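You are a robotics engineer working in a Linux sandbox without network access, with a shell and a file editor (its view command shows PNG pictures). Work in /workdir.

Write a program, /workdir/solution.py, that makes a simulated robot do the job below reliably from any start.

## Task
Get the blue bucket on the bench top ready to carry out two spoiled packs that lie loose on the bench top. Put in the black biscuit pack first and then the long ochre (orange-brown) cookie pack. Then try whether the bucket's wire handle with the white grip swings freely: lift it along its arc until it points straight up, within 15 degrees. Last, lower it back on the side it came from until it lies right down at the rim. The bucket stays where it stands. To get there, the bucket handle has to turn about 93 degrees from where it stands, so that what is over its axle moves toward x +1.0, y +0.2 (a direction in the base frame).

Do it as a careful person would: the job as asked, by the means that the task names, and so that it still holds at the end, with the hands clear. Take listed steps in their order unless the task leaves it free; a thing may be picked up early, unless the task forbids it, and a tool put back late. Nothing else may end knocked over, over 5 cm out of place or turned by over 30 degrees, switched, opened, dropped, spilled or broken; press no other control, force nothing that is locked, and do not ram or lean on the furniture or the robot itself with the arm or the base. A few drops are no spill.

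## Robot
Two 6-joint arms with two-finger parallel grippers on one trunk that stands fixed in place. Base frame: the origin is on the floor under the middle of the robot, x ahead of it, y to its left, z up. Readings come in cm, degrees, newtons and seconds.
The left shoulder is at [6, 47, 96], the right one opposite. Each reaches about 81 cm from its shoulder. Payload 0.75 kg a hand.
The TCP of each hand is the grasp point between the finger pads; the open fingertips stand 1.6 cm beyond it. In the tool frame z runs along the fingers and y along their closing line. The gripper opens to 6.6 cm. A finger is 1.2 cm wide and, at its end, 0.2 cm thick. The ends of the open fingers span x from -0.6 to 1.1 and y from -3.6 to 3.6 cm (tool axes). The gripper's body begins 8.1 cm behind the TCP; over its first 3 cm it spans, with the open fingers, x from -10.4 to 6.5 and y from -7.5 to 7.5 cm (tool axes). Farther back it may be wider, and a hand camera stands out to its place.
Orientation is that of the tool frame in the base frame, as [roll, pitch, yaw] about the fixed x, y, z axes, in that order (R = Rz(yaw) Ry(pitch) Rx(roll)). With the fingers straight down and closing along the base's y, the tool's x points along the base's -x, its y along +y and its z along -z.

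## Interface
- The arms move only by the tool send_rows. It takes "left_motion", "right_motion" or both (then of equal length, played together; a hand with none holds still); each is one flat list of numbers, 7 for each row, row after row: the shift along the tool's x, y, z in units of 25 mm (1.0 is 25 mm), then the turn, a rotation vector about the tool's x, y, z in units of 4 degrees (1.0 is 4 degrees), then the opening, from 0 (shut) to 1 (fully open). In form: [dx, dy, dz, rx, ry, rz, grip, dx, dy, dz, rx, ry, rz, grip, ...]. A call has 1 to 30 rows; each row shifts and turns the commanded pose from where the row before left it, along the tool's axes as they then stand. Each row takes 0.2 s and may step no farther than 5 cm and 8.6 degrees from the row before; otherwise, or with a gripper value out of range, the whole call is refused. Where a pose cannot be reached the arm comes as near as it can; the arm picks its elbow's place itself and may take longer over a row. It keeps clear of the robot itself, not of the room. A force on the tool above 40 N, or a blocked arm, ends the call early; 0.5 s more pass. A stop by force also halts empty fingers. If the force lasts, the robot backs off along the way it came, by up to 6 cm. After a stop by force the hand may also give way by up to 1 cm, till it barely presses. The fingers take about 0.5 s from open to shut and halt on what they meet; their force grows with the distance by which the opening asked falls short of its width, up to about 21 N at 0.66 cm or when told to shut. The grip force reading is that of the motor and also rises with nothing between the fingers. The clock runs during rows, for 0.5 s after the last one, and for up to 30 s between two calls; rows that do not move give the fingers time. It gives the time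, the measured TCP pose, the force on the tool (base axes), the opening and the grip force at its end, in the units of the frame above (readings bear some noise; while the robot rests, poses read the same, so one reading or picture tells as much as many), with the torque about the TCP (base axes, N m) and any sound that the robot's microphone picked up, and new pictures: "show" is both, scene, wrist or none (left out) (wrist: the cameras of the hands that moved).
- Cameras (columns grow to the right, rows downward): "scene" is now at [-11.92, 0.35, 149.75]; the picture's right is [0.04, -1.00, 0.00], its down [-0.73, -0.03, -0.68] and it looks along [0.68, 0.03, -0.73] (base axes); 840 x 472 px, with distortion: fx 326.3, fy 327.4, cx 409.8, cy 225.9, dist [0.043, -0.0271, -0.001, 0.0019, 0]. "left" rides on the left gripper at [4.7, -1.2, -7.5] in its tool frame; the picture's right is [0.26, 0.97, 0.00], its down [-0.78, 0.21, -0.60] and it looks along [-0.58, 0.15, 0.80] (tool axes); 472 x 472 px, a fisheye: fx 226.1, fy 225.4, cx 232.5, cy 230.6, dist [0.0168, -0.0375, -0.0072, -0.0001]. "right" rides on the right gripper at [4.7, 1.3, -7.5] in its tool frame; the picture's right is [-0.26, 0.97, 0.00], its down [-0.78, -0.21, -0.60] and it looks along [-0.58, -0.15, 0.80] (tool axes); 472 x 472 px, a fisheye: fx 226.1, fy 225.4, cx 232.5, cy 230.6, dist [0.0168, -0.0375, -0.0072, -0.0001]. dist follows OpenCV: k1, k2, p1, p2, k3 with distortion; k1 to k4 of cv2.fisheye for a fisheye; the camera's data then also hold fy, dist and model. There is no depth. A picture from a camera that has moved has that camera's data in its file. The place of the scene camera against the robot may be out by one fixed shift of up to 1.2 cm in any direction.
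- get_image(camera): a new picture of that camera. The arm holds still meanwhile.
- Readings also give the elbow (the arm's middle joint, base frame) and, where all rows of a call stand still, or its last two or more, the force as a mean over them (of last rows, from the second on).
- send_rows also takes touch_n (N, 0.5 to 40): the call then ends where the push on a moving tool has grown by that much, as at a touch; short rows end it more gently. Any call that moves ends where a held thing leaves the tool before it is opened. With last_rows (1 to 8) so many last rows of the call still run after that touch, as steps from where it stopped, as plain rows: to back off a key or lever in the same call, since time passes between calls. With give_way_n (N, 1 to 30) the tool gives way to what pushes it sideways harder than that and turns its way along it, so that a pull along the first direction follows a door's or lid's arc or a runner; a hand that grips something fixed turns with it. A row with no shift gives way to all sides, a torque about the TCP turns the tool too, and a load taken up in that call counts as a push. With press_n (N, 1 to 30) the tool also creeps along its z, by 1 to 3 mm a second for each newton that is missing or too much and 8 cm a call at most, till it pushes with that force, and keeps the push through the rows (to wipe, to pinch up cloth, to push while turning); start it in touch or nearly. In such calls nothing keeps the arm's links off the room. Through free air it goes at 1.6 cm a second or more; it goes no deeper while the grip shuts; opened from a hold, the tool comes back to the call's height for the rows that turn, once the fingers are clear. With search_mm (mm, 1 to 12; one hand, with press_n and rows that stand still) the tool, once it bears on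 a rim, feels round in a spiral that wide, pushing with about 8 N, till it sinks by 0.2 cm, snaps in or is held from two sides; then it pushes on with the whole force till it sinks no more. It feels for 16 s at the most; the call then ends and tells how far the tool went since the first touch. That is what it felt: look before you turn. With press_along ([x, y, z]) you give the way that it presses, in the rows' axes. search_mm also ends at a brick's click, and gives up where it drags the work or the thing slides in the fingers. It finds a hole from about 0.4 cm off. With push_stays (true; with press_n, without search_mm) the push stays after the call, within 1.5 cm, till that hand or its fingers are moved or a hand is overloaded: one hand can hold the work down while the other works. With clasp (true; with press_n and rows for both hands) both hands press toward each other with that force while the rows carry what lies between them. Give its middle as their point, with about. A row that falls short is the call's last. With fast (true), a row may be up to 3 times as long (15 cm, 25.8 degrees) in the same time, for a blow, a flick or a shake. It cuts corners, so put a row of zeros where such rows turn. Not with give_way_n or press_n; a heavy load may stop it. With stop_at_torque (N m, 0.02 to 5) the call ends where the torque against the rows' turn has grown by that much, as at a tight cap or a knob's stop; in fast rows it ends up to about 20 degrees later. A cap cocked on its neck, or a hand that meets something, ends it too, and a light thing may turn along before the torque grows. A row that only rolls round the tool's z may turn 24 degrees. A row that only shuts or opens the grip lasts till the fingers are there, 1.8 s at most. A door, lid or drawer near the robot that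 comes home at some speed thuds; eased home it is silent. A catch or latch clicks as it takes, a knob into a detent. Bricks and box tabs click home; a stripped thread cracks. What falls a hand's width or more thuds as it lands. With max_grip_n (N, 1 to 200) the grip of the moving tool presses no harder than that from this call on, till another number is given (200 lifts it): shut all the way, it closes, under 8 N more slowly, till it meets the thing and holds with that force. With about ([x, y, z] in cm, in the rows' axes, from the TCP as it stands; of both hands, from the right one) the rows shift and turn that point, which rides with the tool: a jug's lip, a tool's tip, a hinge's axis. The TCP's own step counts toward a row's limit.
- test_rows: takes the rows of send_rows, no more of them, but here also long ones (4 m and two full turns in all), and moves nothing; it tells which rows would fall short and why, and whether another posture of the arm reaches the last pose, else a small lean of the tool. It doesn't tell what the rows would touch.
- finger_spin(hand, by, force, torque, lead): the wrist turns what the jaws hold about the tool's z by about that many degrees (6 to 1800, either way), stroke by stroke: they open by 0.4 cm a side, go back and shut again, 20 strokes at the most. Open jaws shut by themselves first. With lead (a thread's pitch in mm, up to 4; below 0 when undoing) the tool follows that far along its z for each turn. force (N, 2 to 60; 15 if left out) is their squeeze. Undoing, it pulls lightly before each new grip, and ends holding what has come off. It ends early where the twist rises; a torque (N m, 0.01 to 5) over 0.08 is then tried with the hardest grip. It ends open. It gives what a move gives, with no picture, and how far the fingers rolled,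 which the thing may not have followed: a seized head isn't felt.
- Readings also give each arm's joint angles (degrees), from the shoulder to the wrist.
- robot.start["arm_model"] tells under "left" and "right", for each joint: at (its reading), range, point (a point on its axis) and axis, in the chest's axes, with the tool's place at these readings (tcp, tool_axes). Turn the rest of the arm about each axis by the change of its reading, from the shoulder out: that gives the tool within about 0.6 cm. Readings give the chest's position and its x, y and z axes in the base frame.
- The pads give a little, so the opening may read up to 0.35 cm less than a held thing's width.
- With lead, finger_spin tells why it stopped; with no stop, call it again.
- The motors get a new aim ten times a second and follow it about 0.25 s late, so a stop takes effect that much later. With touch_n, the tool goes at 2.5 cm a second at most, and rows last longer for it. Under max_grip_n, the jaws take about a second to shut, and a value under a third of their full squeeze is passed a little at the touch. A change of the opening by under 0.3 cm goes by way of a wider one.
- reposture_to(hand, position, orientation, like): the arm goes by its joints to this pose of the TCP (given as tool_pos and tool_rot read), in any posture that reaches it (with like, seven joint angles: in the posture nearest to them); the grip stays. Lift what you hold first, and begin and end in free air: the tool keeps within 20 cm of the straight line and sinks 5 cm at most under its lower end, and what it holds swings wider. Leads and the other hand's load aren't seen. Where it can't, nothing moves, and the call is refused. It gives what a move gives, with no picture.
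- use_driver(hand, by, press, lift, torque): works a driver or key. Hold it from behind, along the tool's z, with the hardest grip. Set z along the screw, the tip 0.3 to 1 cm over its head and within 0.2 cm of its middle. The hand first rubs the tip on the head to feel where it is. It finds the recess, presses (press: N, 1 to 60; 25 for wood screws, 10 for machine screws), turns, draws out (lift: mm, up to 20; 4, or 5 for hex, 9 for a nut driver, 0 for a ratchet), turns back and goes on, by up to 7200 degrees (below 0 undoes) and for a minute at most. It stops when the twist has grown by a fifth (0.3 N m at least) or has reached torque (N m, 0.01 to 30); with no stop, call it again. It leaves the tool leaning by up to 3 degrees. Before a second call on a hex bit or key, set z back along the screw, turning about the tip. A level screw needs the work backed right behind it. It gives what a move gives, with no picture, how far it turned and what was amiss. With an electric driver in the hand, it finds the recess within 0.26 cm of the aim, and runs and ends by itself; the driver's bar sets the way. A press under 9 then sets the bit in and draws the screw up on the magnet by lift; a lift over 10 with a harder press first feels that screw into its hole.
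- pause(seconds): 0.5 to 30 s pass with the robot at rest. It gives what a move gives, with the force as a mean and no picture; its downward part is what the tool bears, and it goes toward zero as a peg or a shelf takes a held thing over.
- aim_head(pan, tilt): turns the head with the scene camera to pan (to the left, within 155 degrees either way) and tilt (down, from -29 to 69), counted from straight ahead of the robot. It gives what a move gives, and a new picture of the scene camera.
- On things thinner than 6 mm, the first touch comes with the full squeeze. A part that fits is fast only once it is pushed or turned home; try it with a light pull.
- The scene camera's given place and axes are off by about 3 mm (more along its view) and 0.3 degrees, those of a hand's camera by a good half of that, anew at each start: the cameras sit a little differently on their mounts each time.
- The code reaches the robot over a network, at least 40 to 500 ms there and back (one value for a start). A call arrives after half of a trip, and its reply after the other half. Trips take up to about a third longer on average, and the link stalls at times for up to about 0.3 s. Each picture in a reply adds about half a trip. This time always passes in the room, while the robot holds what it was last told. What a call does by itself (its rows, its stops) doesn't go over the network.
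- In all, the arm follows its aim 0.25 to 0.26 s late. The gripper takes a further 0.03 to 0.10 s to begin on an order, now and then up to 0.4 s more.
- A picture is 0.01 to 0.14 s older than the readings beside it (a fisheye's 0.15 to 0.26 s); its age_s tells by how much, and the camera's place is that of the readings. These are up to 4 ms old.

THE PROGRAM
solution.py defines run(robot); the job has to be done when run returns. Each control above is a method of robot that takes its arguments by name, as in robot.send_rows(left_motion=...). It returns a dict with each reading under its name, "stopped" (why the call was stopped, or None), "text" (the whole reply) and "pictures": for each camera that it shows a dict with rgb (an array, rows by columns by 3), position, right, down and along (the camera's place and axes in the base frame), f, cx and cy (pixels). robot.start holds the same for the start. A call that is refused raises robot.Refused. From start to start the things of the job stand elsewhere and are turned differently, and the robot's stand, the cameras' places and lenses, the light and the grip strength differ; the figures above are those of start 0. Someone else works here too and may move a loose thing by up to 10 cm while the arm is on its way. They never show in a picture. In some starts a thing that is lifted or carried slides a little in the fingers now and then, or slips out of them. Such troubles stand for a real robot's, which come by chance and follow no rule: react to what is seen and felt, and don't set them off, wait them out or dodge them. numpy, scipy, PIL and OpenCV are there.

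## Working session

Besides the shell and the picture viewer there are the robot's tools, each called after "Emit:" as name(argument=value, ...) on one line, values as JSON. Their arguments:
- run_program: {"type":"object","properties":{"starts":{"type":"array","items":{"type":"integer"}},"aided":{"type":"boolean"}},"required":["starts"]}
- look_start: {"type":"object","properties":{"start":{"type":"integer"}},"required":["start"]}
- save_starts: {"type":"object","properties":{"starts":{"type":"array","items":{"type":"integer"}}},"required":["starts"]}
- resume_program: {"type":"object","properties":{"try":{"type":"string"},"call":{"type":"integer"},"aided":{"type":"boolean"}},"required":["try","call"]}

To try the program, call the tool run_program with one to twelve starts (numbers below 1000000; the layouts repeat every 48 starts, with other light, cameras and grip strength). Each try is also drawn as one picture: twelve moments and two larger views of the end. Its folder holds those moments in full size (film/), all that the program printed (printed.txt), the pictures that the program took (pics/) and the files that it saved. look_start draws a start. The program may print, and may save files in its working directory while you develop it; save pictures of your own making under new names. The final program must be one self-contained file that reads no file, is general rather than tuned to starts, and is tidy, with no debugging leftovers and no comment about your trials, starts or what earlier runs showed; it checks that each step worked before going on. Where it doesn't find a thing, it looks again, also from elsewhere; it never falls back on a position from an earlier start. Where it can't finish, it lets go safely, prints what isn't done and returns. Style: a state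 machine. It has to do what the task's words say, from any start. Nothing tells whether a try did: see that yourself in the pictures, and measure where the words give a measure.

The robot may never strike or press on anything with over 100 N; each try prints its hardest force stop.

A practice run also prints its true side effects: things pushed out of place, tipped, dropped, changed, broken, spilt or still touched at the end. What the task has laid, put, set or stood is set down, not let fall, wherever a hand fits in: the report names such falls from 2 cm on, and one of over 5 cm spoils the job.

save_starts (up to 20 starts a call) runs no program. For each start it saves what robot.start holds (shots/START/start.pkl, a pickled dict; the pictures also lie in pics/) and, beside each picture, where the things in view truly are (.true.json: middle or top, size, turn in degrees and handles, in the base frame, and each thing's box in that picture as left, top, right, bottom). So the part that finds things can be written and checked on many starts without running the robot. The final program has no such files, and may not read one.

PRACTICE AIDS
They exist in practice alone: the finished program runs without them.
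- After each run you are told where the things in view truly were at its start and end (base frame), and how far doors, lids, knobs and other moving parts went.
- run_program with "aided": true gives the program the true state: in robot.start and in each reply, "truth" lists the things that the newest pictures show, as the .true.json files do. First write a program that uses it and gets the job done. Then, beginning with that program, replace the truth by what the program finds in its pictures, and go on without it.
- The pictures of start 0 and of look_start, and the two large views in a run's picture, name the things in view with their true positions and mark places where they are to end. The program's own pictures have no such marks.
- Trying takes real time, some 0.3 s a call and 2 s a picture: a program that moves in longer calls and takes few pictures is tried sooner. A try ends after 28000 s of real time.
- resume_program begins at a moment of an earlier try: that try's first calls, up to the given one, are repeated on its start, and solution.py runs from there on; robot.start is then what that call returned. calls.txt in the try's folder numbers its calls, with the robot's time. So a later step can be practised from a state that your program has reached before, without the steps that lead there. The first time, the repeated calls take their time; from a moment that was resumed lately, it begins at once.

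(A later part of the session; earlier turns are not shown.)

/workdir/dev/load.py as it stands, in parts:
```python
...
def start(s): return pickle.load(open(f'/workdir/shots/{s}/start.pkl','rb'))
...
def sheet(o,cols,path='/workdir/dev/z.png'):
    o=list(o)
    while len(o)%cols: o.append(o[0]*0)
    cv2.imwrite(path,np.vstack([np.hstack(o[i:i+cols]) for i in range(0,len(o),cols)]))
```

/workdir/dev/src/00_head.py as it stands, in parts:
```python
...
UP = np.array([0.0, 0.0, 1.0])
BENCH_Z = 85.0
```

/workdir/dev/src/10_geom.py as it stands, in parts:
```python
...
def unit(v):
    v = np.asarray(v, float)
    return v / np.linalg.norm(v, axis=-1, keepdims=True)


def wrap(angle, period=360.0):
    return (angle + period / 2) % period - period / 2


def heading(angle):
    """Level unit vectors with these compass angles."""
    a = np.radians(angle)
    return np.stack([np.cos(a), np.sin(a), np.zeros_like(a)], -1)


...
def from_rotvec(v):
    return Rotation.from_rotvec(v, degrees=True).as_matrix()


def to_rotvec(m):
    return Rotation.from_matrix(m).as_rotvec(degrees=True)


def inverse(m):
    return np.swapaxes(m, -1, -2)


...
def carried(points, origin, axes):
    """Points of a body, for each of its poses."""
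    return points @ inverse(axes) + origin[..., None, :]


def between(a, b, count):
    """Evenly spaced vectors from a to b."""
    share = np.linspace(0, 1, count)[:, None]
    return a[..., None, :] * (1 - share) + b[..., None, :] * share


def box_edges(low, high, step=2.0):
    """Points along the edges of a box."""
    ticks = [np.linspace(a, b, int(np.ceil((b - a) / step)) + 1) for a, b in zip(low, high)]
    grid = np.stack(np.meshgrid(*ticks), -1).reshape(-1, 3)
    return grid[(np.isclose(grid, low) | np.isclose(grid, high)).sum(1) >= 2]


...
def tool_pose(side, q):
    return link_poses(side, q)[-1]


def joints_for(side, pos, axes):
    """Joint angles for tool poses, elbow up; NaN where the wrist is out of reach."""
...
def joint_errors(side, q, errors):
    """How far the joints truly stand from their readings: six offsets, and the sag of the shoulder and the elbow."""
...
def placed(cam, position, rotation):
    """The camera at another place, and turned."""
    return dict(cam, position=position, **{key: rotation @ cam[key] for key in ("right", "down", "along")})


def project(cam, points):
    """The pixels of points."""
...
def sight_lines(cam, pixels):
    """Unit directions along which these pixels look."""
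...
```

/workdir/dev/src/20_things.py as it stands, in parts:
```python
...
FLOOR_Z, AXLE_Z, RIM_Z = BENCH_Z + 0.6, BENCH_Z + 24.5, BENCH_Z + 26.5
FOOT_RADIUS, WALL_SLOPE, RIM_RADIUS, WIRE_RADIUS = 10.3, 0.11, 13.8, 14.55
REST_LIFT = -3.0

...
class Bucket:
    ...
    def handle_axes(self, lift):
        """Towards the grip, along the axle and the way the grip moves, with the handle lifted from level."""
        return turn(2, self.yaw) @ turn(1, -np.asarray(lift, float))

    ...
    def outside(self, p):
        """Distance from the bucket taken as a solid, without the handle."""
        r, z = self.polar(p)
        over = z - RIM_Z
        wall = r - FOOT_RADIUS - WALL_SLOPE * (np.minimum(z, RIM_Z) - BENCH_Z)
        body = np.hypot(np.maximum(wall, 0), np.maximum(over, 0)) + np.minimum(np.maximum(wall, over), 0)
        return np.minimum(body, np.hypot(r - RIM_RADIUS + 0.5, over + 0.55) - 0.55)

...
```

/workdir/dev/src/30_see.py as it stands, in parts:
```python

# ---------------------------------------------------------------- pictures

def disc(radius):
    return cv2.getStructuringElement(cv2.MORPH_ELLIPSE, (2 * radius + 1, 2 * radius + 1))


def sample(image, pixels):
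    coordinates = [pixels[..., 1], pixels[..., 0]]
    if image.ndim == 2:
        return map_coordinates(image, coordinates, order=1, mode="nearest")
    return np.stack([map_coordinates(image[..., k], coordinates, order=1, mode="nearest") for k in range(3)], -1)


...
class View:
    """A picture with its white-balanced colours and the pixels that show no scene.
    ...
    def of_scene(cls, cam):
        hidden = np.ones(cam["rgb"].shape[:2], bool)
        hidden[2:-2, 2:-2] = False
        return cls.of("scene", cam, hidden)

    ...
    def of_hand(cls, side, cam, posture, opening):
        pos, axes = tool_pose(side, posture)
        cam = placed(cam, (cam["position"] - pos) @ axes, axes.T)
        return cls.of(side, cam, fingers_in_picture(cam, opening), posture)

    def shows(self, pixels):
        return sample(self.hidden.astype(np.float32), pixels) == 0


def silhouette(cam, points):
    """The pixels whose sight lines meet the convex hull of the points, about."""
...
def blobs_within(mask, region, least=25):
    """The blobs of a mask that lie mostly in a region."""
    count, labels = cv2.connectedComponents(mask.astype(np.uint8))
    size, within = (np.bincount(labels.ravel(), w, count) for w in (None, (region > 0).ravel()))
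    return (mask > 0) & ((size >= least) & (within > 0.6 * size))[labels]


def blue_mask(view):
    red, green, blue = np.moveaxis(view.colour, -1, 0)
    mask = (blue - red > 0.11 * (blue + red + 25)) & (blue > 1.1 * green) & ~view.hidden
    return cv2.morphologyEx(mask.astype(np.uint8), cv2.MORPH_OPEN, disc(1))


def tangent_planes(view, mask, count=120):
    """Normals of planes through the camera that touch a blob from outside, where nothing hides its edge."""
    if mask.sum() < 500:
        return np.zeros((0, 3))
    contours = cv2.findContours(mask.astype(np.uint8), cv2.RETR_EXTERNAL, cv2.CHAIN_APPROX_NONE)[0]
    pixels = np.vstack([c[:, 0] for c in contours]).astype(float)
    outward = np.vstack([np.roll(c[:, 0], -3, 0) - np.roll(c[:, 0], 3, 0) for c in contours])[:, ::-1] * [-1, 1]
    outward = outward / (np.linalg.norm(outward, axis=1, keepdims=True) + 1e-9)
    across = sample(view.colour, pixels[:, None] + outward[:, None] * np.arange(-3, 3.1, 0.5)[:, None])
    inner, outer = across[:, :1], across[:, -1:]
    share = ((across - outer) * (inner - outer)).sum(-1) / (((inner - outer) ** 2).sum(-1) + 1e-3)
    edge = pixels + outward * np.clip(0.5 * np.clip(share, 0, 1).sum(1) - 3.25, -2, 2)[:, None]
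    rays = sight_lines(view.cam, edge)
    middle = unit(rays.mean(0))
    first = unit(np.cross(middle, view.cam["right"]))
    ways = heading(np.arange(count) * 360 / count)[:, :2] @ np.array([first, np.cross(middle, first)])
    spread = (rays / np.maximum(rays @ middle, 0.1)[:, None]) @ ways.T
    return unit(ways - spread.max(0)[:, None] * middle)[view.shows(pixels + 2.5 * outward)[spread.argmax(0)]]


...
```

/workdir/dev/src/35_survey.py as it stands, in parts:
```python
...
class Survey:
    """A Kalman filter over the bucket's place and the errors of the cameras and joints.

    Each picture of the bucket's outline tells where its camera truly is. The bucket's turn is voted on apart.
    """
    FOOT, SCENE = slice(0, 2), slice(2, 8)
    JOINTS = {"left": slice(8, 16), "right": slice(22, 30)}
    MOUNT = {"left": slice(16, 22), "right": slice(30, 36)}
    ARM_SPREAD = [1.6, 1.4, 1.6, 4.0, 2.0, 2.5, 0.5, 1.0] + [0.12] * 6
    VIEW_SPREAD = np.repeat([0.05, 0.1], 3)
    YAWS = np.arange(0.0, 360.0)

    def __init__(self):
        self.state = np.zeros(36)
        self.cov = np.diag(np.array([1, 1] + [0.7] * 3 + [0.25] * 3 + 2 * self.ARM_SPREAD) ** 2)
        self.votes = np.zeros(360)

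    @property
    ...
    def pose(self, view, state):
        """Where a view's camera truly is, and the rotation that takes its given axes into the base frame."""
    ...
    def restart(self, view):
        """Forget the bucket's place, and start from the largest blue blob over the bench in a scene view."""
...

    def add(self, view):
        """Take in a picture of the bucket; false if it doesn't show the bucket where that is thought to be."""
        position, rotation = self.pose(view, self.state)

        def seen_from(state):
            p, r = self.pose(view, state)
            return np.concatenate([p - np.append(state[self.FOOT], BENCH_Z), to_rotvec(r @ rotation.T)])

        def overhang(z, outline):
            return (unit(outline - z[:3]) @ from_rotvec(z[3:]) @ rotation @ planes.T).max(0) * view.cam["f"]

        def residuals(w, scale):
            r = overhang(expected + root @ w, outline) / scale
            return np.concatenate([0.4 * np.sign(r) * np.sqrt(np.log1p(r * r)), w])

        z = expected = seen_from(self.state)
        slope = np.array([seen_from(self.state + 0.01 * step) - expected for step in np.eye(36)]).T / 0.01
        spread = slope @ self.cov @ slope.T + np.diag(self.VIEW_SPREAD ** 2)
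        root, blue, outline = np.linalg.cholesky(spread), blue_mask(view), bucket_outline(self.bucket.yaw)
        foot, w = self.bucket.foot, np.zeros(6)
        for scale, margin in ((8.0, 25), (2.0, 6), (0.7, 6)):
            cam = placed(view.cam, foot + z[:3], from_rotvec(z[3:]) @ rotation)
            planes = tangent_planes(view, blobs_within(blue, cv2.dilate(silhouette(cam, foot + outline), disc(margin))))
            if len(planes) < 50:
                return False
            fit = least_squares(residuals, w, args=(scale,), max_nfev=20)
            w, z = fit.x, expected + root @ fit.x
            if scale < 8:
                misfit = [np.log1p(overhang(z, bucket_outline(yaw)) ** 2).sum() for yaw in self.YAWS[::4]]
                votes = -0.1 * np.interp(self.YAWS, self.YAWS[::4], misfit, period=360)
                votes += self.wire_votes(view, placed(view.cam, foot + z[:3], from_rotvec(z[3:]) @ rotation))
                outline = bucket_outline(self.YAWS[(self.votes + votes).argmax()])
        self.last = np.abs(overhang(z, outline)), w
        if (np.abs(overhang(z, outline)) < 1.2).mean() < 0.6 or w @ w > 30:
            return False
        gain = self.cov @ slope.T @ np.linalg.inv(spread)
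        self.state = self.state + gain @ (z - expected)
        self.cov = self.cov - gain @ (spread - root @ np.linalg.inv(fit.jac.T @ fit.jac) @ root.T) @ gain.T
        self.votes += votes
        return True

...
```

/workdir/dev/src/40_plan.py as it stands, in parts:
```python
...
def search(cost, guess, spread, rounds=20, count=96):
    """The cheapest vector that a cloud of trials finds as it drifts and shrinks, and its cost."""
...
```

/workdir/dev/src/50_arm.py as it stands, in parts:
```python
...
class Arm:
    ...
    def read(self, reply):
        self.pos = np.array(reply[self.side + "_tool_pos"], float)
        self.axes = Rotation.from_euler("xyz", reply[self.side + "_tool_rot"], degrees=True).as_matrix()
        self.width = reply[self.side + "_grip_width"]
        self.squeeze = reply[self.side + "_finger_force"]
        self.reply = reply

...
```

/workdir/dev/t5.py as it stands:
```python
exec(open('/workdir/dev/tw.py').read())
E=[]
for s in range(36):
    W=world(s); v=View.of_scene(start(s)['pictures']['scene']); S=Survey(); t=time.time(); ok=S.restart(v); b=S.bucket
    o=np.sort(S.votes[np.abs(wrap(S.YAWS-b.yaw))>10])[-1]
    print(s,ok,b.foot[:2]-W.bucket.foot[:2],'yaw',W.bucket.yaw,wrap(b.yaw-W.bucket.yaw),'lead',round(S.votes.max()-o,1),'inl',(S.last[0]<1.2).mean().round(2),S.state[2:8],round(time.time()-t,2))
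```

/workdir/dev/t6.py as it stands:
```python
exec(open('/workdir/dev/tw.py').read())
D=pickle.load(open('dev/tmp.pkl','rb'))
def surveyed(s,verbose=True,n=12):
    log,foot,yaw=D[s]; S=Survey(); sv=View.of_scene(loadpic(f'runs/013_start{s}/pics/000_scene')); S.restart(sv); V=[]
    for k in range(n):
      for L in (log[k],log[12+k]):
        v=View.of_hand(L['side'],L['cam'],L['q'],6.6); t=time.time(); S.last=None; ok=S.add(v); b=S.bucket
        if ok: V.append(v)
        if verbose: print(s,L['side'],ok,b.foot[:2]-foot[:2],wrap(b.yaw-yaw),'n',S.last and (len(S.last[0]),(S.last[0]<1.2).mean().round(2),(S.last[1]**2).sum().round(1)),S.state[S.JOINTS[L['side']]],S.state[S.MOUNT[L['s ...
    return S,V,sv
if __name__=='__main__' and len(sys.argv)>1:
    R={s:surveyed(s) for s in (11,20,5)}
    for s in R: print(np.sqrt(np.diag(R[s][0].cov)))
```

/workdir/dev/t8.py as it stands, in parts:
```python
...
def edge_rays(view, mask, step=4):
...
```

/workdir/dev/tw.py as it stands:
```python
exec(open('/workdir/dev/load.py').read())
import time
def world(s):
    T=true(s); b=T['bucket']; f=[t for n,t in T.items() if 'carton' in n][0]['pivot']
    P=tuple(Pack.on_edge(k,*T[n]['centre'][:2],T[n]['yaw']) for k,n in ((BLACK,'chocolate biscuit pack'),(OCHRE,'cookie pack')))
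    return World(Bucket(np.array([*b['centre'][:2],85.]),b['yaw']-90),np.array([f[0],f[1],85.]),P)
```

View /workdir/dev/z.png

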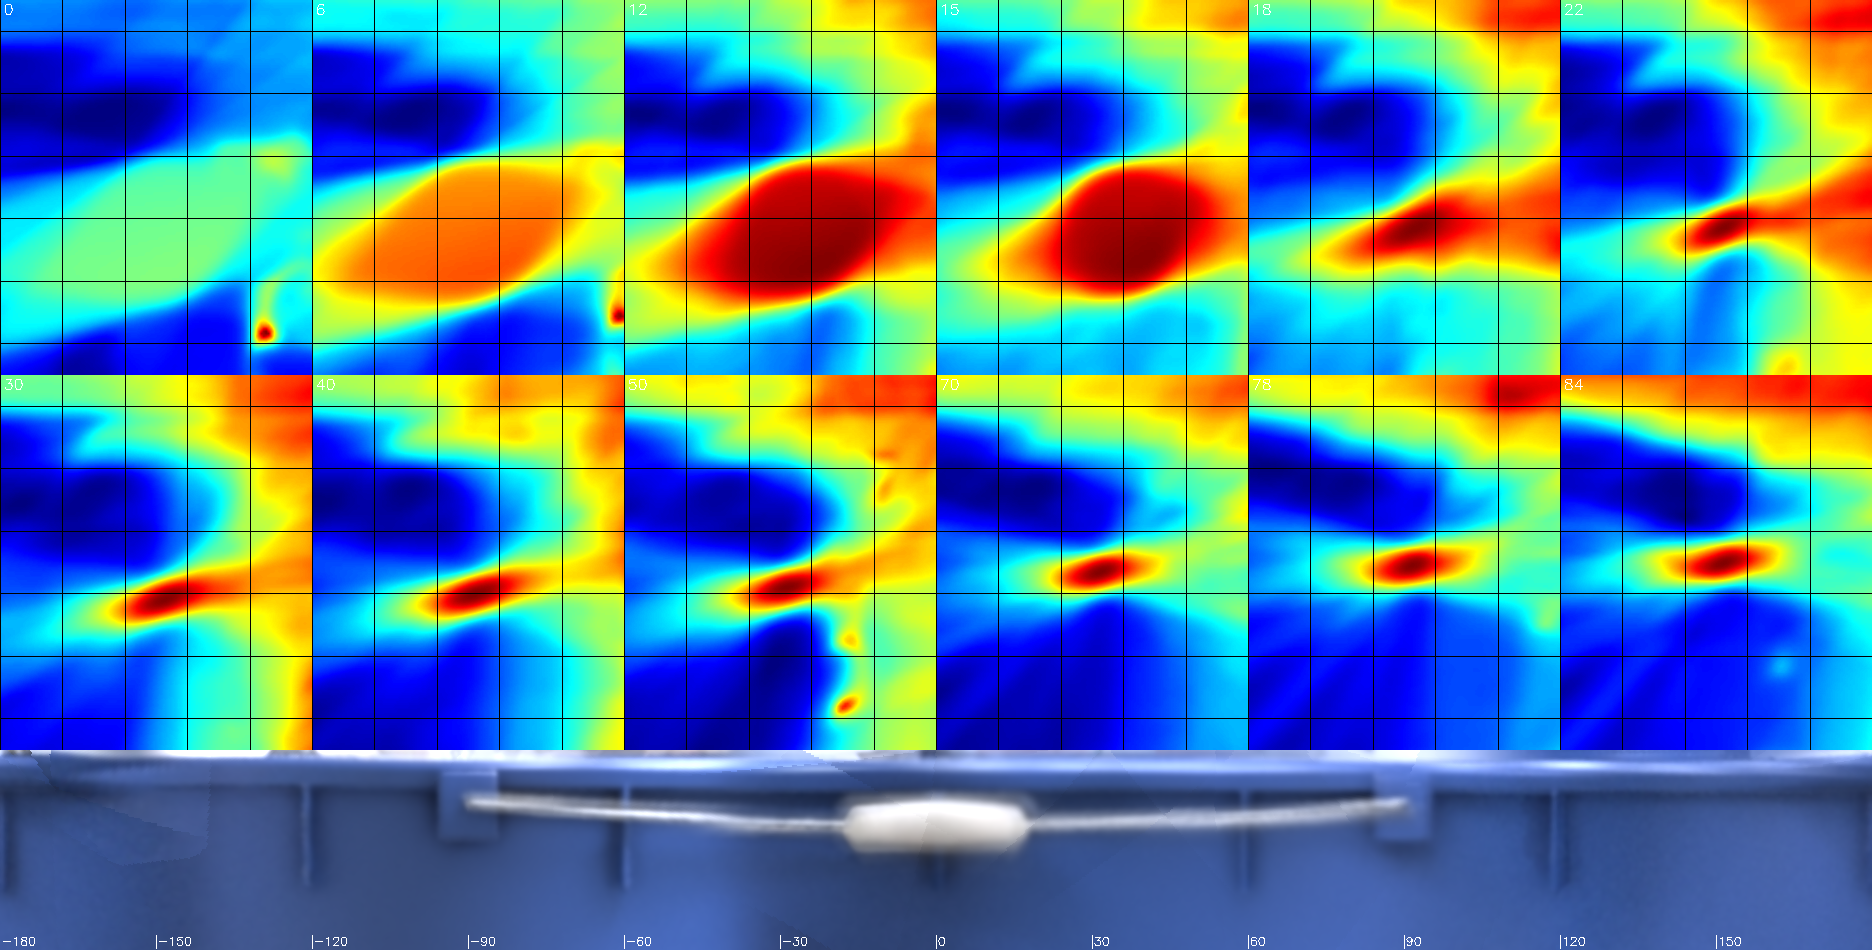

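```bash
cd /workdir
python3 - <<'E'
p='/workdir/dev/src/30_see.py'; s=open(p).read()
i=s.index('def tangent_planes'); s=s[:i]+'''def edge_rays(view, mask):
    """Sight lines along the outer edge of the blobs of a mask, where nothing hides that edge."""
    if mask.sum() < 500:
        return np.zeros((0, 3))
    mask = cv2.morphologyEx(mask.astype(np.uint8), cv2.MORPH_CLOSE, disc(4))
    contours = [c[:, 0] for c in cv2.findContours(mask, cv2.RETR_EXTERNAL, cv2.CHAIN_APPROX_NONE)[0]]
    pixels = np.vstack(contours)[::3].astype(float)
    outward = np.vstack([np.roll(c, -3, 0) - np.roll(c, 3, 0) for c in contours])[::3, ::-1] * [-1, 1]
    outward = outward / (np.linalg.norm(outward, axis=1, keepdims=True) + 1e-9)
    across = sample(view.colour, pixels[:, None] + outward[:, None] * np.arange(-3, 3.1, 0.5)[:, None])
    inner, outer = across[:, :1], across[:, -1:]
    share = ((across - outer) * (inner - outer)).sum(-1) / (((inner - outer) ** 2).sum(-1) + 1e-3)
    edge = pixels + outward * np.clip(0.5 * np.clip(share, 0, 1).sum(1) - 3.1, -2, 2)[:, None]
    return sight_lines(view.cam, edge[view.shows(pixels + 3 * outward)])


def beyond(rays, points):
    """By what angle (radians) sight lines pass outside the convex hull of points, all seen from the origin."""
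    middle = unit(points.mean(0))
    first = unit(np.cross(middle, np.eye(3)[np.abs(middle).argmin()]))
    flat = points @ np.array([first, np.cross(middle, first)]).T / np.maximum(points @ middle, 0.5)[:, None]
    corners = points[cv2.convexHull(flat.astype(np.float32), returnPoints=False)[:, 0]]
    return (rays @ unit(np.cross(np.roll(corners, -1, 0), corners)).T).max(1)


def bucket_parts(yaw):
    """Points on the bucket's tapered body, and on its rim with the spout, from the middle of its foot."""
    around = np.arange(0, 360, 4.0)
    out = heading(yaw + around)
    rim = (13.29 + np.exp(-((around - 180) / 15.3) ** 2))[:, None] * out + 25.9 * UP
    bead = 0.66 * heading(np.array([-90, -45, 0, 30, 60, 90, 120]))
    return np.vstack([10.19 * out, 13.28 * out + 25.5 * UP]), np.vstack([rim + r * out + z * UP for r, z, _ in bead])


def in_sight(view, cam, bucket, points):
    """Whether points outside the bucket are in the picture and not behind the bucket."""
    back = unit(cam["position"] - points)[..., None, :] * np.arange(1.5, 32, 1.5)[:, None]
    return (bucket.outside(points[..., None, :] + back).min(-1) > 0.15) & view.shows(project(cam, points))


def handle_contrast(view, cam, bucket, lift):
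    """How clearly (0 to 1) points along the handle stand out from both its sides, and which of them are in sight.

    The bucket's yaw or the lift may be an array of guesses.
    """
    along = np.arange(-88, 89, 4.0)
    on_grip = np.abs(along) < GRIP_SPAN
    shape = WIRE_RADIUS * heading(along)
    shape[on_grip, 0] = WIRE_RADIUS
    axes = bucket.handle_axes(lift)
    points = carried(shape, bucket.axle, axes)
    tangents = heading(90 + along * ~on_grip) @ inverse(axes)
    middle = project(cam, points)
    across = project(cam, points + 0.2 * unit(np.cross(tangents, points - cam["position"]))) / 0.2 - middle / 0.2
    reach = np.where(on_grip, 1.2, 0.3)[:, None] + 1.5 / np.linalg.norm(across, axis=-1, keepdims=True)
    best = 0.0
    for shift in (-0.17, 0.0, 0.17):
        left, centre, right = (sample(view.colour, middle + across * (shift + k * reach)) for k in (-1, 0, 1))
        ridge = np.maximum(centre - np.maximum(left, right), np.minimum(left, right) - centre)
        best = np.maximum(best, ridge.max(-1))
    return np.clip(best / 35, 0, 1), in_sight(view, cam, bucket, points)
'''
open(p,'w').write(s)
p='/workdir/dev/src/20_things.py'; s=open(p).read()
s=s.replace("13.8, 14.55\nREST_LIFT = -3.0","13.9, 14.6\nREST_LIFT, GRIP_SPAN = -3.0, 17.0")
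open(p,'w').write(s)
p='/workdir/dev/src/35_survey.py'; s=open(p).read()
i=s.index('    def add(self, view):'); s=s[:i]+'''    def add(self, view):
        """Take in a picture of the bucket; false if it doesn't show the bucket where that is thought to be."""
        rotation = self.pose(view, self.state)[1]

        def seen_from(state):
            p, r = self.pose(view, state)
            return np.concatenate([p - np.append(state[self.FOOT], BENCH_Z), to_rotvec(r @ rotation.T)])

        def camera(z):
            return placed(view.cam, bucket.foot + z[:3], from_rotvec(z[3:]) @ rotation)

        def misses(z, parts):
            turned = rays @ (from_rotvec(z[3:]) @ rotation).T
            return np.minimum(*(beyond(turned, part - z[:3]) for part in parts)) * view.cam["f"]

        def residuals(w, parts, scale):
            r = misses(expected + root @ w, parts) / scale
            return np.concatenate([0.35 * np.sign(r) * np.sqrt(np.log1p(r * r)), w])

        z = expected = seen_from(self.state)
        slope = np.array([seen_from(self.state + 0.01 * step) - expected for step in np.eye(36)]).T / 0.01
        spread = slope @ self.cov @ slope.T + np.diag(self.VIEW_SPREAD ** 2)
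        root, w, blue, bucket = np.linalg.cholesky(spread), np.zeros(6), blue_mask(view), self.bucket
        parts = bucket_parts(bucket.yaw)
        for scale, margin in ((10.0, 25), (3.0, 8), (1.2, 6), (0.7, 6)):
            region = cv2.dilate(silhouette(camera(z), bucket.foot + np.vstack(parts)), disc(margin))
            rays = edge_rays(view, blobs_within(blue, region))
            if len(rays) < 70:
                return False
            fit = least_squares(residuals, w, args=(parts, scale), max_nfev=20)
            w, z = fit.x, expected + root @ fit.x
            if scale == 1.2:
                spout = [np.log1p(misses(z, bucket_parts(yaw)) ** 2).sum() for yaw in self.YAWS[::4]]
                contrast, shown = handle_contrast(view, camera(z), replace(bucket, yaw=self.YAWS), REST_LIFT)
                votes = ((contrast - 0.35) * shown).sum(-1) - 0.2 * np.interp(self.YAWS, self.YAWS[::4], spout, period=360)
                parts = bucket_parts(self.YAWS[(self.votes + votes).argmax()])
        self.last = np.abs(misses(z, parts)), w
        if (np.abs(misses(z, parts)) < 1.0).mean() < 0.55 or w @ w > 30:
            return False
        gain = self.cov @ slope.T @ np.linalg.inv(spread)
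        self.state = self.state + gain @ (z - expected)
        self.cov = self.cov - gain @ (spread - root @ np.linalg.inv(fit.jac.T @ fit.jac) @ root.T) @ gain.T
        self.votes += votes
        return True
'''
s=s.replace("0.5, 1.0] + [0.12] * 6","0.5, 0.6] + [0.15, 0.15, 0.2, 0.12, 0.12, 0.12]").replace("[0.05, 0.1]","[0.07, 0.15]")
open(p,'w').write(s)
E
python3 dev/t5.py | cut -c1-110; cat > dev/t6b.py <<'E'
exec(open('/workdir/dev/t6.py').read().split("if __name__")[0])
C,A=pickle.load(open('dev/cal.pkl','rb'))
for s in (11,20,5):
  for n in (2,3,4,6,12):
    S,V,sv=surveyed(s,False,n); log,foot,yaw=D[s]; b=S.bucket; out=[]
    for side in ('left','right'):
        q=np.array([L['q'] for L in log if L['side']==side]); e=[]
        p0=tool_pose(side,q+joint_errors(side,q,A[s,side][:8]))[0]-foot; p1=tool_pose(side,q+joint_errors(side,q,S.state[S.JOINTS[side]]))[0]-b.foot
        out+=[(p1-p0).mean(0),np.linalg.norm(p1-p0,axis=1).max().round(2)]
    print(s,n,len(V),b.foot[:2]-foot[:2],wrap(b.yaw-yaw),*out)
E
python3 dev/t6b.py
```

```text
0 True [-1.04  0.66] yaw -171.0 0.0 lead 2.3 inl 0.9 [ 0.07  0.02 -0.12 -0.02  0.02 -0.  ] 0.7
1 True [ 0.85 -0.35] yaw 85.0 2.0 lead 5.9 inl 0.99 [ 0.06 -0.   -0.19  0.01  0.06  0.01] 0.44
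2 True [ 0.37 -0.67] yaw 76.0 1.0 lead 3.6 inl 0.97 [ 0.03 -0.    0.41  0.04 -0.05  0.01] 0.58
3 True [-0.44  0.08] yaw -185.0 2.0 lead 3.0 inl 0.85 [ 0.06 -0.01  0.26 -0.07 -0.02  0.  ] 0.4
4 True [-0.58  0.76] yaw -269.0 3.0 lead 4.5 inl 0.97 [ 0.04 -0.03  0.25 -0.04 -0.    0.  ] 0.38
5 True [1.05 0.12] yaw -179.0 0.0 lead 3.9 inl 0.86 [ 0.07  0.01  0.16 -0.07  0.   -0.01] 0.46
6 True [ 0.81 -0.08] yaw 69.0 -2.0 lead 2.6 inl 0.96 [ 0.03 -0.01  0.07 -0.01  0.01  0.  ] 0.55
7 True [-1.04  0.15] yaw 72.0 0.0 lead 4.4 inl 0.96 [ 0.01 -0.01  0.27  0.1  -0.05 -0.  ] 0.45
8 True [ 1.32 -0.03] yaw -261.0 2.0 lead 4.5 inl 0.97 [ 0.02 -0.01  0.07  0.01  0.01 -0.  ] 0.52
9 True [-0.38  0.37] yaw 77.0 -1.0 lead 4.9 inl 0.97 [ 0.04 -0.   -0.12 -0.02  0.03 -0.  ] 0.47
10 True [-0.66 -0.63] yaw -253.0 1.0 lead 6.3 inl 0.88 [ 0.07 -0.04 -0.01  0.05  0.06  0.  ] 0.43
11 True [ 0.49 -0.58] yaw 89.0 4.0 lead 3.8 inl 0.97 [ 0.01  0.01  0.24 -0.03 -0.02  0.  ] 0.39
12 True [-0.09 -0.46] yaw 22.0 2.0 lead 0.2 inl 0.95 [ 0.05 -0.02 -0.4   0.    0.04 -0.  ] 0.46
13 True [-0.76  0.24] yaw -17.0 -4.0 lead 0.7 inl 0.92 [ 0.04 -0.03 -0.23 -0.07  0.06 -0.  ] 0.4
14 True [0.43 0.13] yaw -6.0 -2.0 lead 0.1 inl 0.9 [ 0.05  0.01  0.25 -0.01 -0.01 -0.  ] 0.39
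15 True [-0.6   0.02] yaw 24.0 8.0 lead 0.2 inl 0.93 [ 0.03 -0.01  0.26 -0.02 -0.02  0.  ] 0.53
16 True [0.53 1.21] yaw -104.0 -2.0 lead 4.8 inl 0.92 [ 0.01  0.    0.11 -0.04 -0.   -0.  ] 0.52
17 True [0.86 0.38] yaw -265.0 3.0 lead 5.0 inl 0.98 [ 0.02  0.    0.34  0.1  -0.06  0.  ] 0.57
18 True [-0.73 -0.31] yaw -92.0 1.0 lead 4.8 inl 0.94 [ 0.02 -0.    0.29  0.05 -0.03  0.  ] 0.54
19 True [-0.56 -1.  ] yaw 87.0 0.0 lead 4.0 inl 0.99 [ 0.01 -0.01 -0.09 -0.01  0.04  0.  ] 0.58
20 True [-0.43 -0.08] yaw -182.0 0.0 lead 3.7 inl 0.87 [ 0.09 -0.   -0.47 -0.02  0.09 -0.  ] 0.66
21 True [-0.02  0.53] yaw -27.0 -3.0 lead 0.4 inl 0.9 [ 0.01 -0.   -0.14 -0.04  0.07  0.  ] 0.54
22 True [-0.16 -0.11] yaw -249.0 2.0 lead 4.3 inl 0.93 [ 0.02 -0.01 -0.3  -0.02  0.07  0.  ] 0.55
23 True [ 0.63 -0.43] yaw -81.0 -1.0 lead 4.8 inl 0.97 [ 0.08  0.01 -0.36  0.03  0.09 -0.01] 0.42
24 True [-1.37 -0.38] yaw 26.0 -12.0 lead 0.6 inl 0.96 [ 0.06 -0.01 -0.22 -0.08  0.05 -0.  ] 0.38
25 True [-0.57 -0.81] yaw -180.0 2.0 lead 3.2 inl 0.9 [ 0.03 -0.    0.5   0.07 -0.04  0.  ] 0.4
26 True [ 0.84 -0.07] yaw -76.0 -2.0 lead 3.1 inl 0.93 [-0.01 -0.01  0.46 -0.07 -0.04 -0.01] 0.39
27 True [0.69 0.16] yaw -88.0 -3.0 lead 6.3 inl 0.98 [ 0.06 -0.02  0.26 -0.   -0.01 -0.01] 0.38
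28 True [0.79 0.99] yaw 80.0 0.0 lead 5.5 inl 0.96 [ 0.04 -0.    0.3   0.05 -0.    0.01] 0.41
29 True [-0.22  0.38] yaw 22.0 26.0 lead 0.2 inl 0.95 [ 0.02  0.    0.32 -0.   -0.05  0.  ] 0.38
30 True [-0.51 -0.26] yaw 6.0 2.0 lead 0.2 inl 0.89 [ 0.07 -0.01 -0.17  0.04  0.07 -0.  ] 0.38
31 True [-1.22  0.29] yaw 10.0 -2.0 lead 0.6 inl 0.91 [ 0.04 -0.01 -0.06 -0.01  0.05 -0.  ] 0.47
32 True [-0.07  1.04] yaw 25.0 5.0 lead 0.4 inl 0.92 [ 0.06  0.02  0.28 -0.04 -0.02 -0.  ] 0.38
33 True [-1.11 -0.77] yaw -183.0 0.0 lead 2.2 inl 0.86 [ 0.09  0.01 -0.08 -0.02  0.02 -0.  ] 0.46
34 True [-0.5   0.09] yaw -3.0 -12.0 lead 0.1 inl 0.88 [ 0.01 -0.01  0.26 -0.03  0.01 -0.  ] 0.49
35 True [-1.03 -0.28] yaw 78.0 2.0 lead 3.5 inl 0.97 [ 0.02 -0.01  0.09 -0.02  0.04  0.  ] 0.64
11 2 3 [ 0.26 -0.7 ] 7.0 [0.24 0.2  1.02] 1.75 [-0.36  0.37  0.14] 0.62
11 3 5 [-0.18 -0.55] 0.0 [0.4  0.47 0.16] 1.07 [-0.05  0.22 -0.03] 0.45
11 4 7 [-0.25 -0.49] 0.0 [0.16 0.04 0.02] 0.32 [ 0.09  0.31 -0.03] 0.46
11 6 11 [-0.24 -0.55] 0.0 [0.18 0.06 0.06] 0.37 [ 0.08  0.34 -0.07] 0.46
11 12 22 [-0.41 -0.49] 0.0 [0.21 0.05 0.04] 0.35 [ 0.13  0.22 -0.12] 0.38
20 2 4 [ 0.03 -0.33] -3.0 [0.02 0.15 0.02] 0.24 [-0.08  0.   -0.04] 0.21
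20 3 5 [-0.04 -0.26] -3.0 [0.03 0.11 0.05] 0.21 [-0.06 -0.02 -0.04] 0.18
20 4 7 [ 0.04 -0.3 ] -3.0 [0.05 0.15 0.08] 0.26 [-0.07  0.01 -0.03] 0.21
20 6 11 [ 0.21 -0.38] -3.0 [-0.02  0.19  0.03] 0.28 [-0.07  0.13 -0.01] 0.21
20 12 23 [ 0.23 -0.46] -2.0 [-0.06  0.2   0.03] 0.29 [-0.06  0.19 -0.03] 0.26
5 2 3 [0.65 0.28] -2.0 [-0.34  0.08 -0.1 ] 0.62 [-0.24 -0.28  0.24] 0.63
5 3 5 [0.65 0.28] -2.0 [-0.31  0.11 -0.3 ] 0.72 [-0.24 -0.23  0.15] 0.48
5 4 7 [0.52 0.33] -2.0 [-0.31  0.06 -0.23] 0.59 [-0.19 -0.29  0.12] 0.46
5 6 11 [0.51 0.39] -2.0 [-0.28 -0.   -0.17] 0.45 [-0.17 -0.19  0.07] 0.35
5 12 23 [0.52 0.32] -1.0 [-0.32  0.08  0.02] 0.43 [-0.15 -0.16  0.04] 0.32
```

```bash
cd /workdir; cat > dev/t10.py <<'E'
exec(open('/workdir/dev/tw.py').read())
D=pickle.load(open('dev/tmp.pkl','rb')); C,A=pickle.load(open('dev/cal.pkl','rb')); o=[]
for side in ('left','right'):
  for s in (11,20,5):
    Ls=[L for L in D[s][0] if L['side']==side]; m=np.sort([L['cam']['rgb'].mean(-1) for L in Ls],0)[-2]
    K=5; x0,y0=120,145; im=cv2.cvtColor(cv2.resize(m[y0:y0+90,x0:x0+230].astype(np.uint8),None,fx=K*.7,fy=K*.7,interpolation=cv2.INTER_CUBIC),cv2.COLOR_GRAY2BGR); K*=.7
    v=View.of_hand(side,Ls[0]['cam'],Ls[0]['q'],6.6); P=np.array([(x,y,1.6) for x in (-.6,1.1) for y in (-3.5,-3.3,3.3,3.5)])
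    for cam,col in ((v.cam,(0,0,255)),(placed(v.cam,v.cam['position']+A[s,side][8:11],from_rotvec(A[s,side][11:])),(0,255,0))):
        for p in (project(cam,P)-[x0,y0]+.5)*K: cv2.circle(im,tuple(p.astype(int)),2,col,-1)
    o.append(im)
sheet([o[i] for i in (0,3,1,4,2,5)],2)
E
python3 dev/t10.py
```

```text
(no output)
```

View /workdir/dev/z.png

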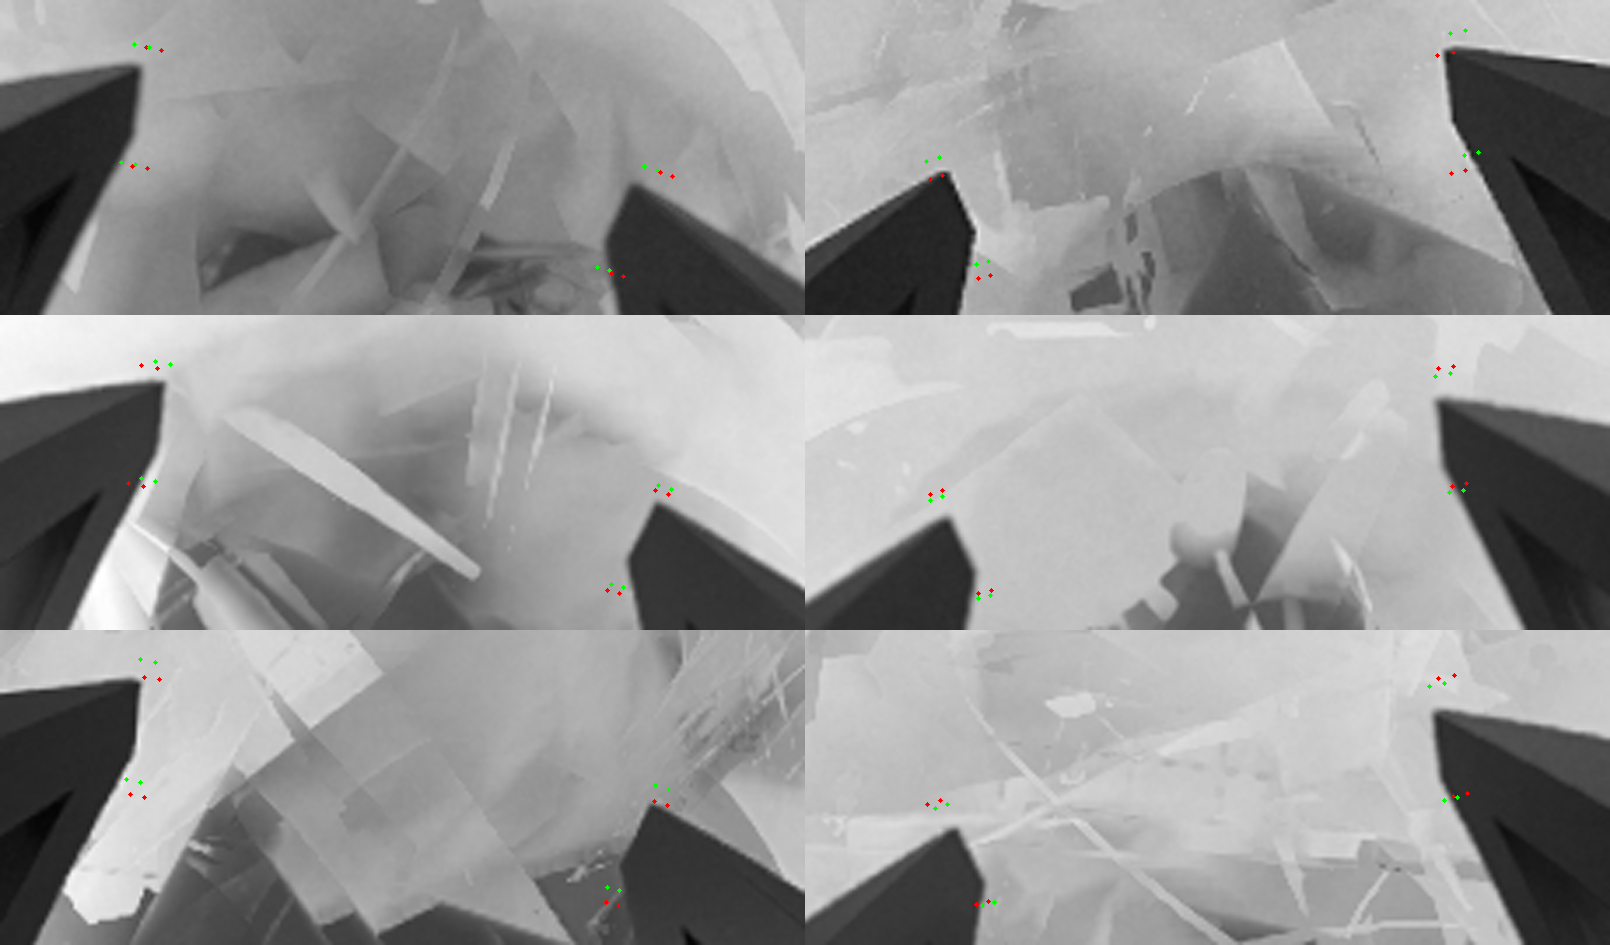

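```bash
cd /workdir; cat > dev/t11.py <<'E'
exec(open('/workdir/dev/tw.py').read())
D=pickle.load(open('dev/tmp.pkl','rb')); C,A=pickle.load(open('dev/cal.pkl','rb')); items=[]
for side in ('left','right'):
  for s in (11,20,5):
    Ls=[L for L in D[s][0] if L['side']==side]; m=cv2.GaussianBlur(np.max([L['cam']['rgb'].mean(-1) for L in Ls],0).astype(np.float32),(0,0),1.0)
    v=View.of_hand(side,Ls[0]['cam'],Ls[0]['q'],6.6); items.append((side,m,v.cam,placed(v.cam,v.cam['position']+A[s,side][8:11],from_rotvec(A[s,side][11:]))))
# corners in the 3.5x crops, read from the picture
pts={'left':[[(0,86),(141,66),(133,137),(45,312)],[(805,283),(633,183),(606,241),(620,312)]],'right':[[(805,248),(947,170),(975,235),(962,312)],[(1610,66),(1445,48),(1452,125),(1548,312)]]}
for side,k in (('left',0),('right',3)):
    cam=items[k][3]
    for P,y in zip(pts[side],(-3.3,3.3)):
        u=(np.array(P,float)-[805*(side=='right'),0])/3.5-.5+[120,145]; d=sight_lines(cam,u); print(side,cam['position']+d*((y-cam['position'][1])/d[:,1:2]))
E
python3 dev/t11.py
```

```text
left [[ 2.38 -3.3  -2.86]
 [ 0.97 -3.3   1.28]
 [-0.02 -3.3   1.28]
 [-0.42 -3.3  -1.87]]
left [[ 2.1   3.3  -2.45]
 [ 0.77  3.3   1.72]
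 [-0.21  3.3   1.72]
 [-0.47  3.3   0.38]]
right [[ 1.93 -3.3  -1.79]
 [ 0.88 -3.3   1.66]
 [-0.13 -3.3   1.58]
 [-0.47 -3.3   0.27]]
right [[ 2.35  3.3  -2.84]
 [ 0.78  3.3   1.97]
 [-0.39  3.3   2.11]
 [-0.78  3.3  -1.52]]
```

```bash
cd /workdir; cat > dev/t12.py <<'E'
exec(open('/workdir/dev/t11.py').read().split("# corners")[0])
def outline(T):
    # T: xa, xb, z, slope a, thickness slope, slope b
    xa,xb,z,sa,ya,sb,yb=T; return np.array([[xa+3*sa,3.3+3*ya,z-3],[xa,3.4,z],[xb,3.3,z],[xb-2*sb,3.3+2*yb,z-2]])
def score(gray,cam,T,shifts):
    tot=0
    for m in (1,-1):
        c=outline(T)*[1,m,1]; P=np.vstack([between(a,b,n)[1:-1] for a,b,n in zip(c,c[1:],(14,10,10))]); t=np.repeat(np.diff(c,axis=0),(12,8,8),0)
        u=project(cam,P-shifts[:,None]); n=unit(project(cam,P+.1*t)-project(cam,P))[:,::-1]*[1,-1]*m*-1
        a,b=sample(gray,u+1.2*n),sample(gray,u-1.2*n); tot=tot+((a-b)/(a+b+20)).mean(-1)
    return tot
def mount(gray,cam,T,x0=np.zeros(3),sp=.2): return search(lambda x:-score(gray,cam,T,x),x0,sp,rounds=16,count=150)
T=np.array([.85,-.2,1.6,.33,0.1,.15,0])
print(score(items[0][1],items[0][3],T,np.zeros((1,3))))
for it in range(4):
    M=[mount(g,c,T,A[s,side][8:11],.1) for (side,g,c,_),s in zip(items,(11,20,5)*2)]
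    T=minimize(lambda t:-sum(score(g,c,np.r_[t[:2],1.6,t[3:]],m[0][None])[0] for (side,g,c,_),m in zip(items,M)),T,method='Powell').x; T[2]=1.6
    print(T)
for (side,g,c,_),s,m in zip(items,(11,20,5)*2,M): print(side,s,m[0],round(m[1],2),A[s,side][8:11],mount(g,c,T)[0])
R={'left':[],'right':[]}
for s in range(36):
    st=start(s)
    for side in R:
        q=joints_for(side,np.array(st[side+'_tool_pos']),Rotation.from_euler('xyz',st[side+'_tool_rot'],degrees=True).as_matrix()); cam={k:np.array(v) if isinstance(v,list) else v for k,v in st['pictures'][side].items()}
        v=View.of_hand(side,cam,q,6.6); x,c=mount(cv2.GaussianBlur(cam['rgb'].mean(-1).astype(np.float32),(0,0),1.0),v.cam,T); R[side].append(np.r_[x,c])
for side in R: r=np.array(R[side]); print(side,'mean',r.mean(0),'med',np.median(r,0),'sd',r.std(0),r[[11,20,5]])
E
python3 dev/t12.py; python3 -c "
import pickle;d=pickle.load(open('/workdir/shots/0/start.pkl','rb'));print({k:type(v) for k,v in d['pictures']['left'].items()})"
```

```text
[0.35]
[ 0.86 -0.07  1.6   0.24  0.36  0.34  0.09]
[ 0.86 -0.06  1.6   0.24  0.37  0.34  0.09]
[ 0.85 -0.04  1.6   0.23  0.39  0.34  0.09]
[ 0.85 -0.04  1.6   0.23  0.39  0.34  0.09]
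left 11 [ 0.12  0.24 -0.25] -0.53 [ 0.05  0.17 -0.11] [ 0.12  0.25 -0.25]
left 20 [-0.02 -0.12 -0.13] -0.71 [ 0.   -0.12 -0.21] [-0.02 -0.12 -0.13]
left 5 [-0.23  0.16  0.16] -0.63 [-0.2   0.07 -0.01] [-0.23  0.16  0.16]
right 11 [-0.25 -0.08 -0.07] -0.8 [-0.32 -0.13  0.19] [-0.25 -0.08 -0.07]
right 20 [ 0.18  0.1  -0.05] -0.59 [ 0.1   0.05 -0.03] [ 0.18  0.1  -0.05]
right 5 [ 0.37  0.08 -0.37] -0.61 [ 0.21  0.06 -0.3 ] [ 0.37  0.08 -0.37]
left mean [-0.02  0.04 -0.05 -0.72] med [ 0.01  0.06 -0.09 -0.73] sd [0.16 0.12 0.23 0.08] [[ 0.13  0.17 -0.12 -0.58]
 [ 0.01 -0.06 -0.13 -0.68]
 [-0.21  0.12  0.15 -0.75]]
right mean [ 0.04 -0.01 -0.07 -0.62] med [ 0.04 -0.02 -0.05 -0.63] sd [0.15 0.09 0.16 0.09] [[-0.12 -0.04 -0.07 -0.7 ]
 [ 0.19  0.11 -0.03 -0.68]
 [ 0.35  0.06 -0.34 -0.69]]
{'position': <class 'numpy.ndarray'>, 'right': <class 'numpy.ndarray'>, 'down': <class 'numpy.ndarray'>, 'along': <class 'numpy.ndarray'>, 'f': <class 'float'>, 'cx': <class 'float'>, 'cy': <class 'float'>, 'fy': <class 'float'>, 'dist': <class 'numpy.ndarray'>, 'model': <class 'str'>, 'age_s': <class 'float'>, 'rgb': <class 'numpy.ndarray'>}
```

```bash
cd /workdir; cat > dev/t13.py <<'E'
exec(open('/workdir/dev/tw.py').read())
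import matplotlib; matplotlib.use('Agg'); import matplotlib.pyplot as plt
S={k:[] for k in ('black','ochre','carton','cloth','bench','near')}
for s in range(36):
    W=world(s); v=View.of_scene(start(s)['pictures']['scene']); Sv=Survey(); Sv.restart(v); cam=Sv.camera(v); cam=dict(cam,position=cam['position']+W.bucket.foot-Sv.bucket.foot)
    lv=v.colour.mean(-1); pale=(np.ptp(v.colour,axis=-1)<0.15*lv)&(lv>70); white=np.percentile(lv[pale],70); c=v.colour/white
    bm=cv2.dilate(blue_mask(v),disc(3))>0
    for k,p in zip(('black','ochre'),W.packs):
        m=silhouette(cam,p.outline()); S[k].append(c[(cv2.erode(m,disc(3))>0)&~bm]); S['near'].append(c[(cv2.dilate(m,disc(8))>0)&~(cv2.dilate(m,disc(3))>0)&~bm])
    S['carton'].append(c[(silhouette(cam,W.carton+box_edges((0,-10,2),(.1,10,12)))>0)&~bm][::3]); S['cloth'].append(c[(silhouette(cam,W.carton+box_edges((-1,62,1),(2,70,2)))>0)&~bm])
    S['bench'].append(c[(silhouette(cam,W.carton+box_edges((-35,-20,0),(-30,90,.01)))>0)&~bm][::20])
fig,ax=plt.subplots(2,6,figsize=(19,7))
for i,(k,x) in enumerate(S.items()):
    x=np.vstack(x); sat=(x[:,0]-x[:,2])/(x[:,0]+x[:,2]+.1); hue=(x[:,1]-x[:,2])/(x[:,0]-x[:,2]+.02)
    ax[0,i].hist2d(sat,x.mean(1),bins=60,range=((-.2,.9),(0,1.2)),norm='log'); ax[0,i].set_title(k+' sat vs level'); ax[1,i].hist2d(sat,hue,bins=60,range=((-.2,.9),(0,1.2)),norm='log')
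plt.tight_layout(); plt.savefig('dev/z.png',dpi=90)
E
python3 dev/t13.py
```

```text
Traceback (most recent call last):
  File "/workdir/dev/t13.py", line 2, in <module>
    import matplotlib; matplotlib.use('Agg'); import matplotlib.pyplot as plt
    ^^^^^^^^^^^^^^^^^
ModuleNotFoundError: No module named 'matplotlib'
```

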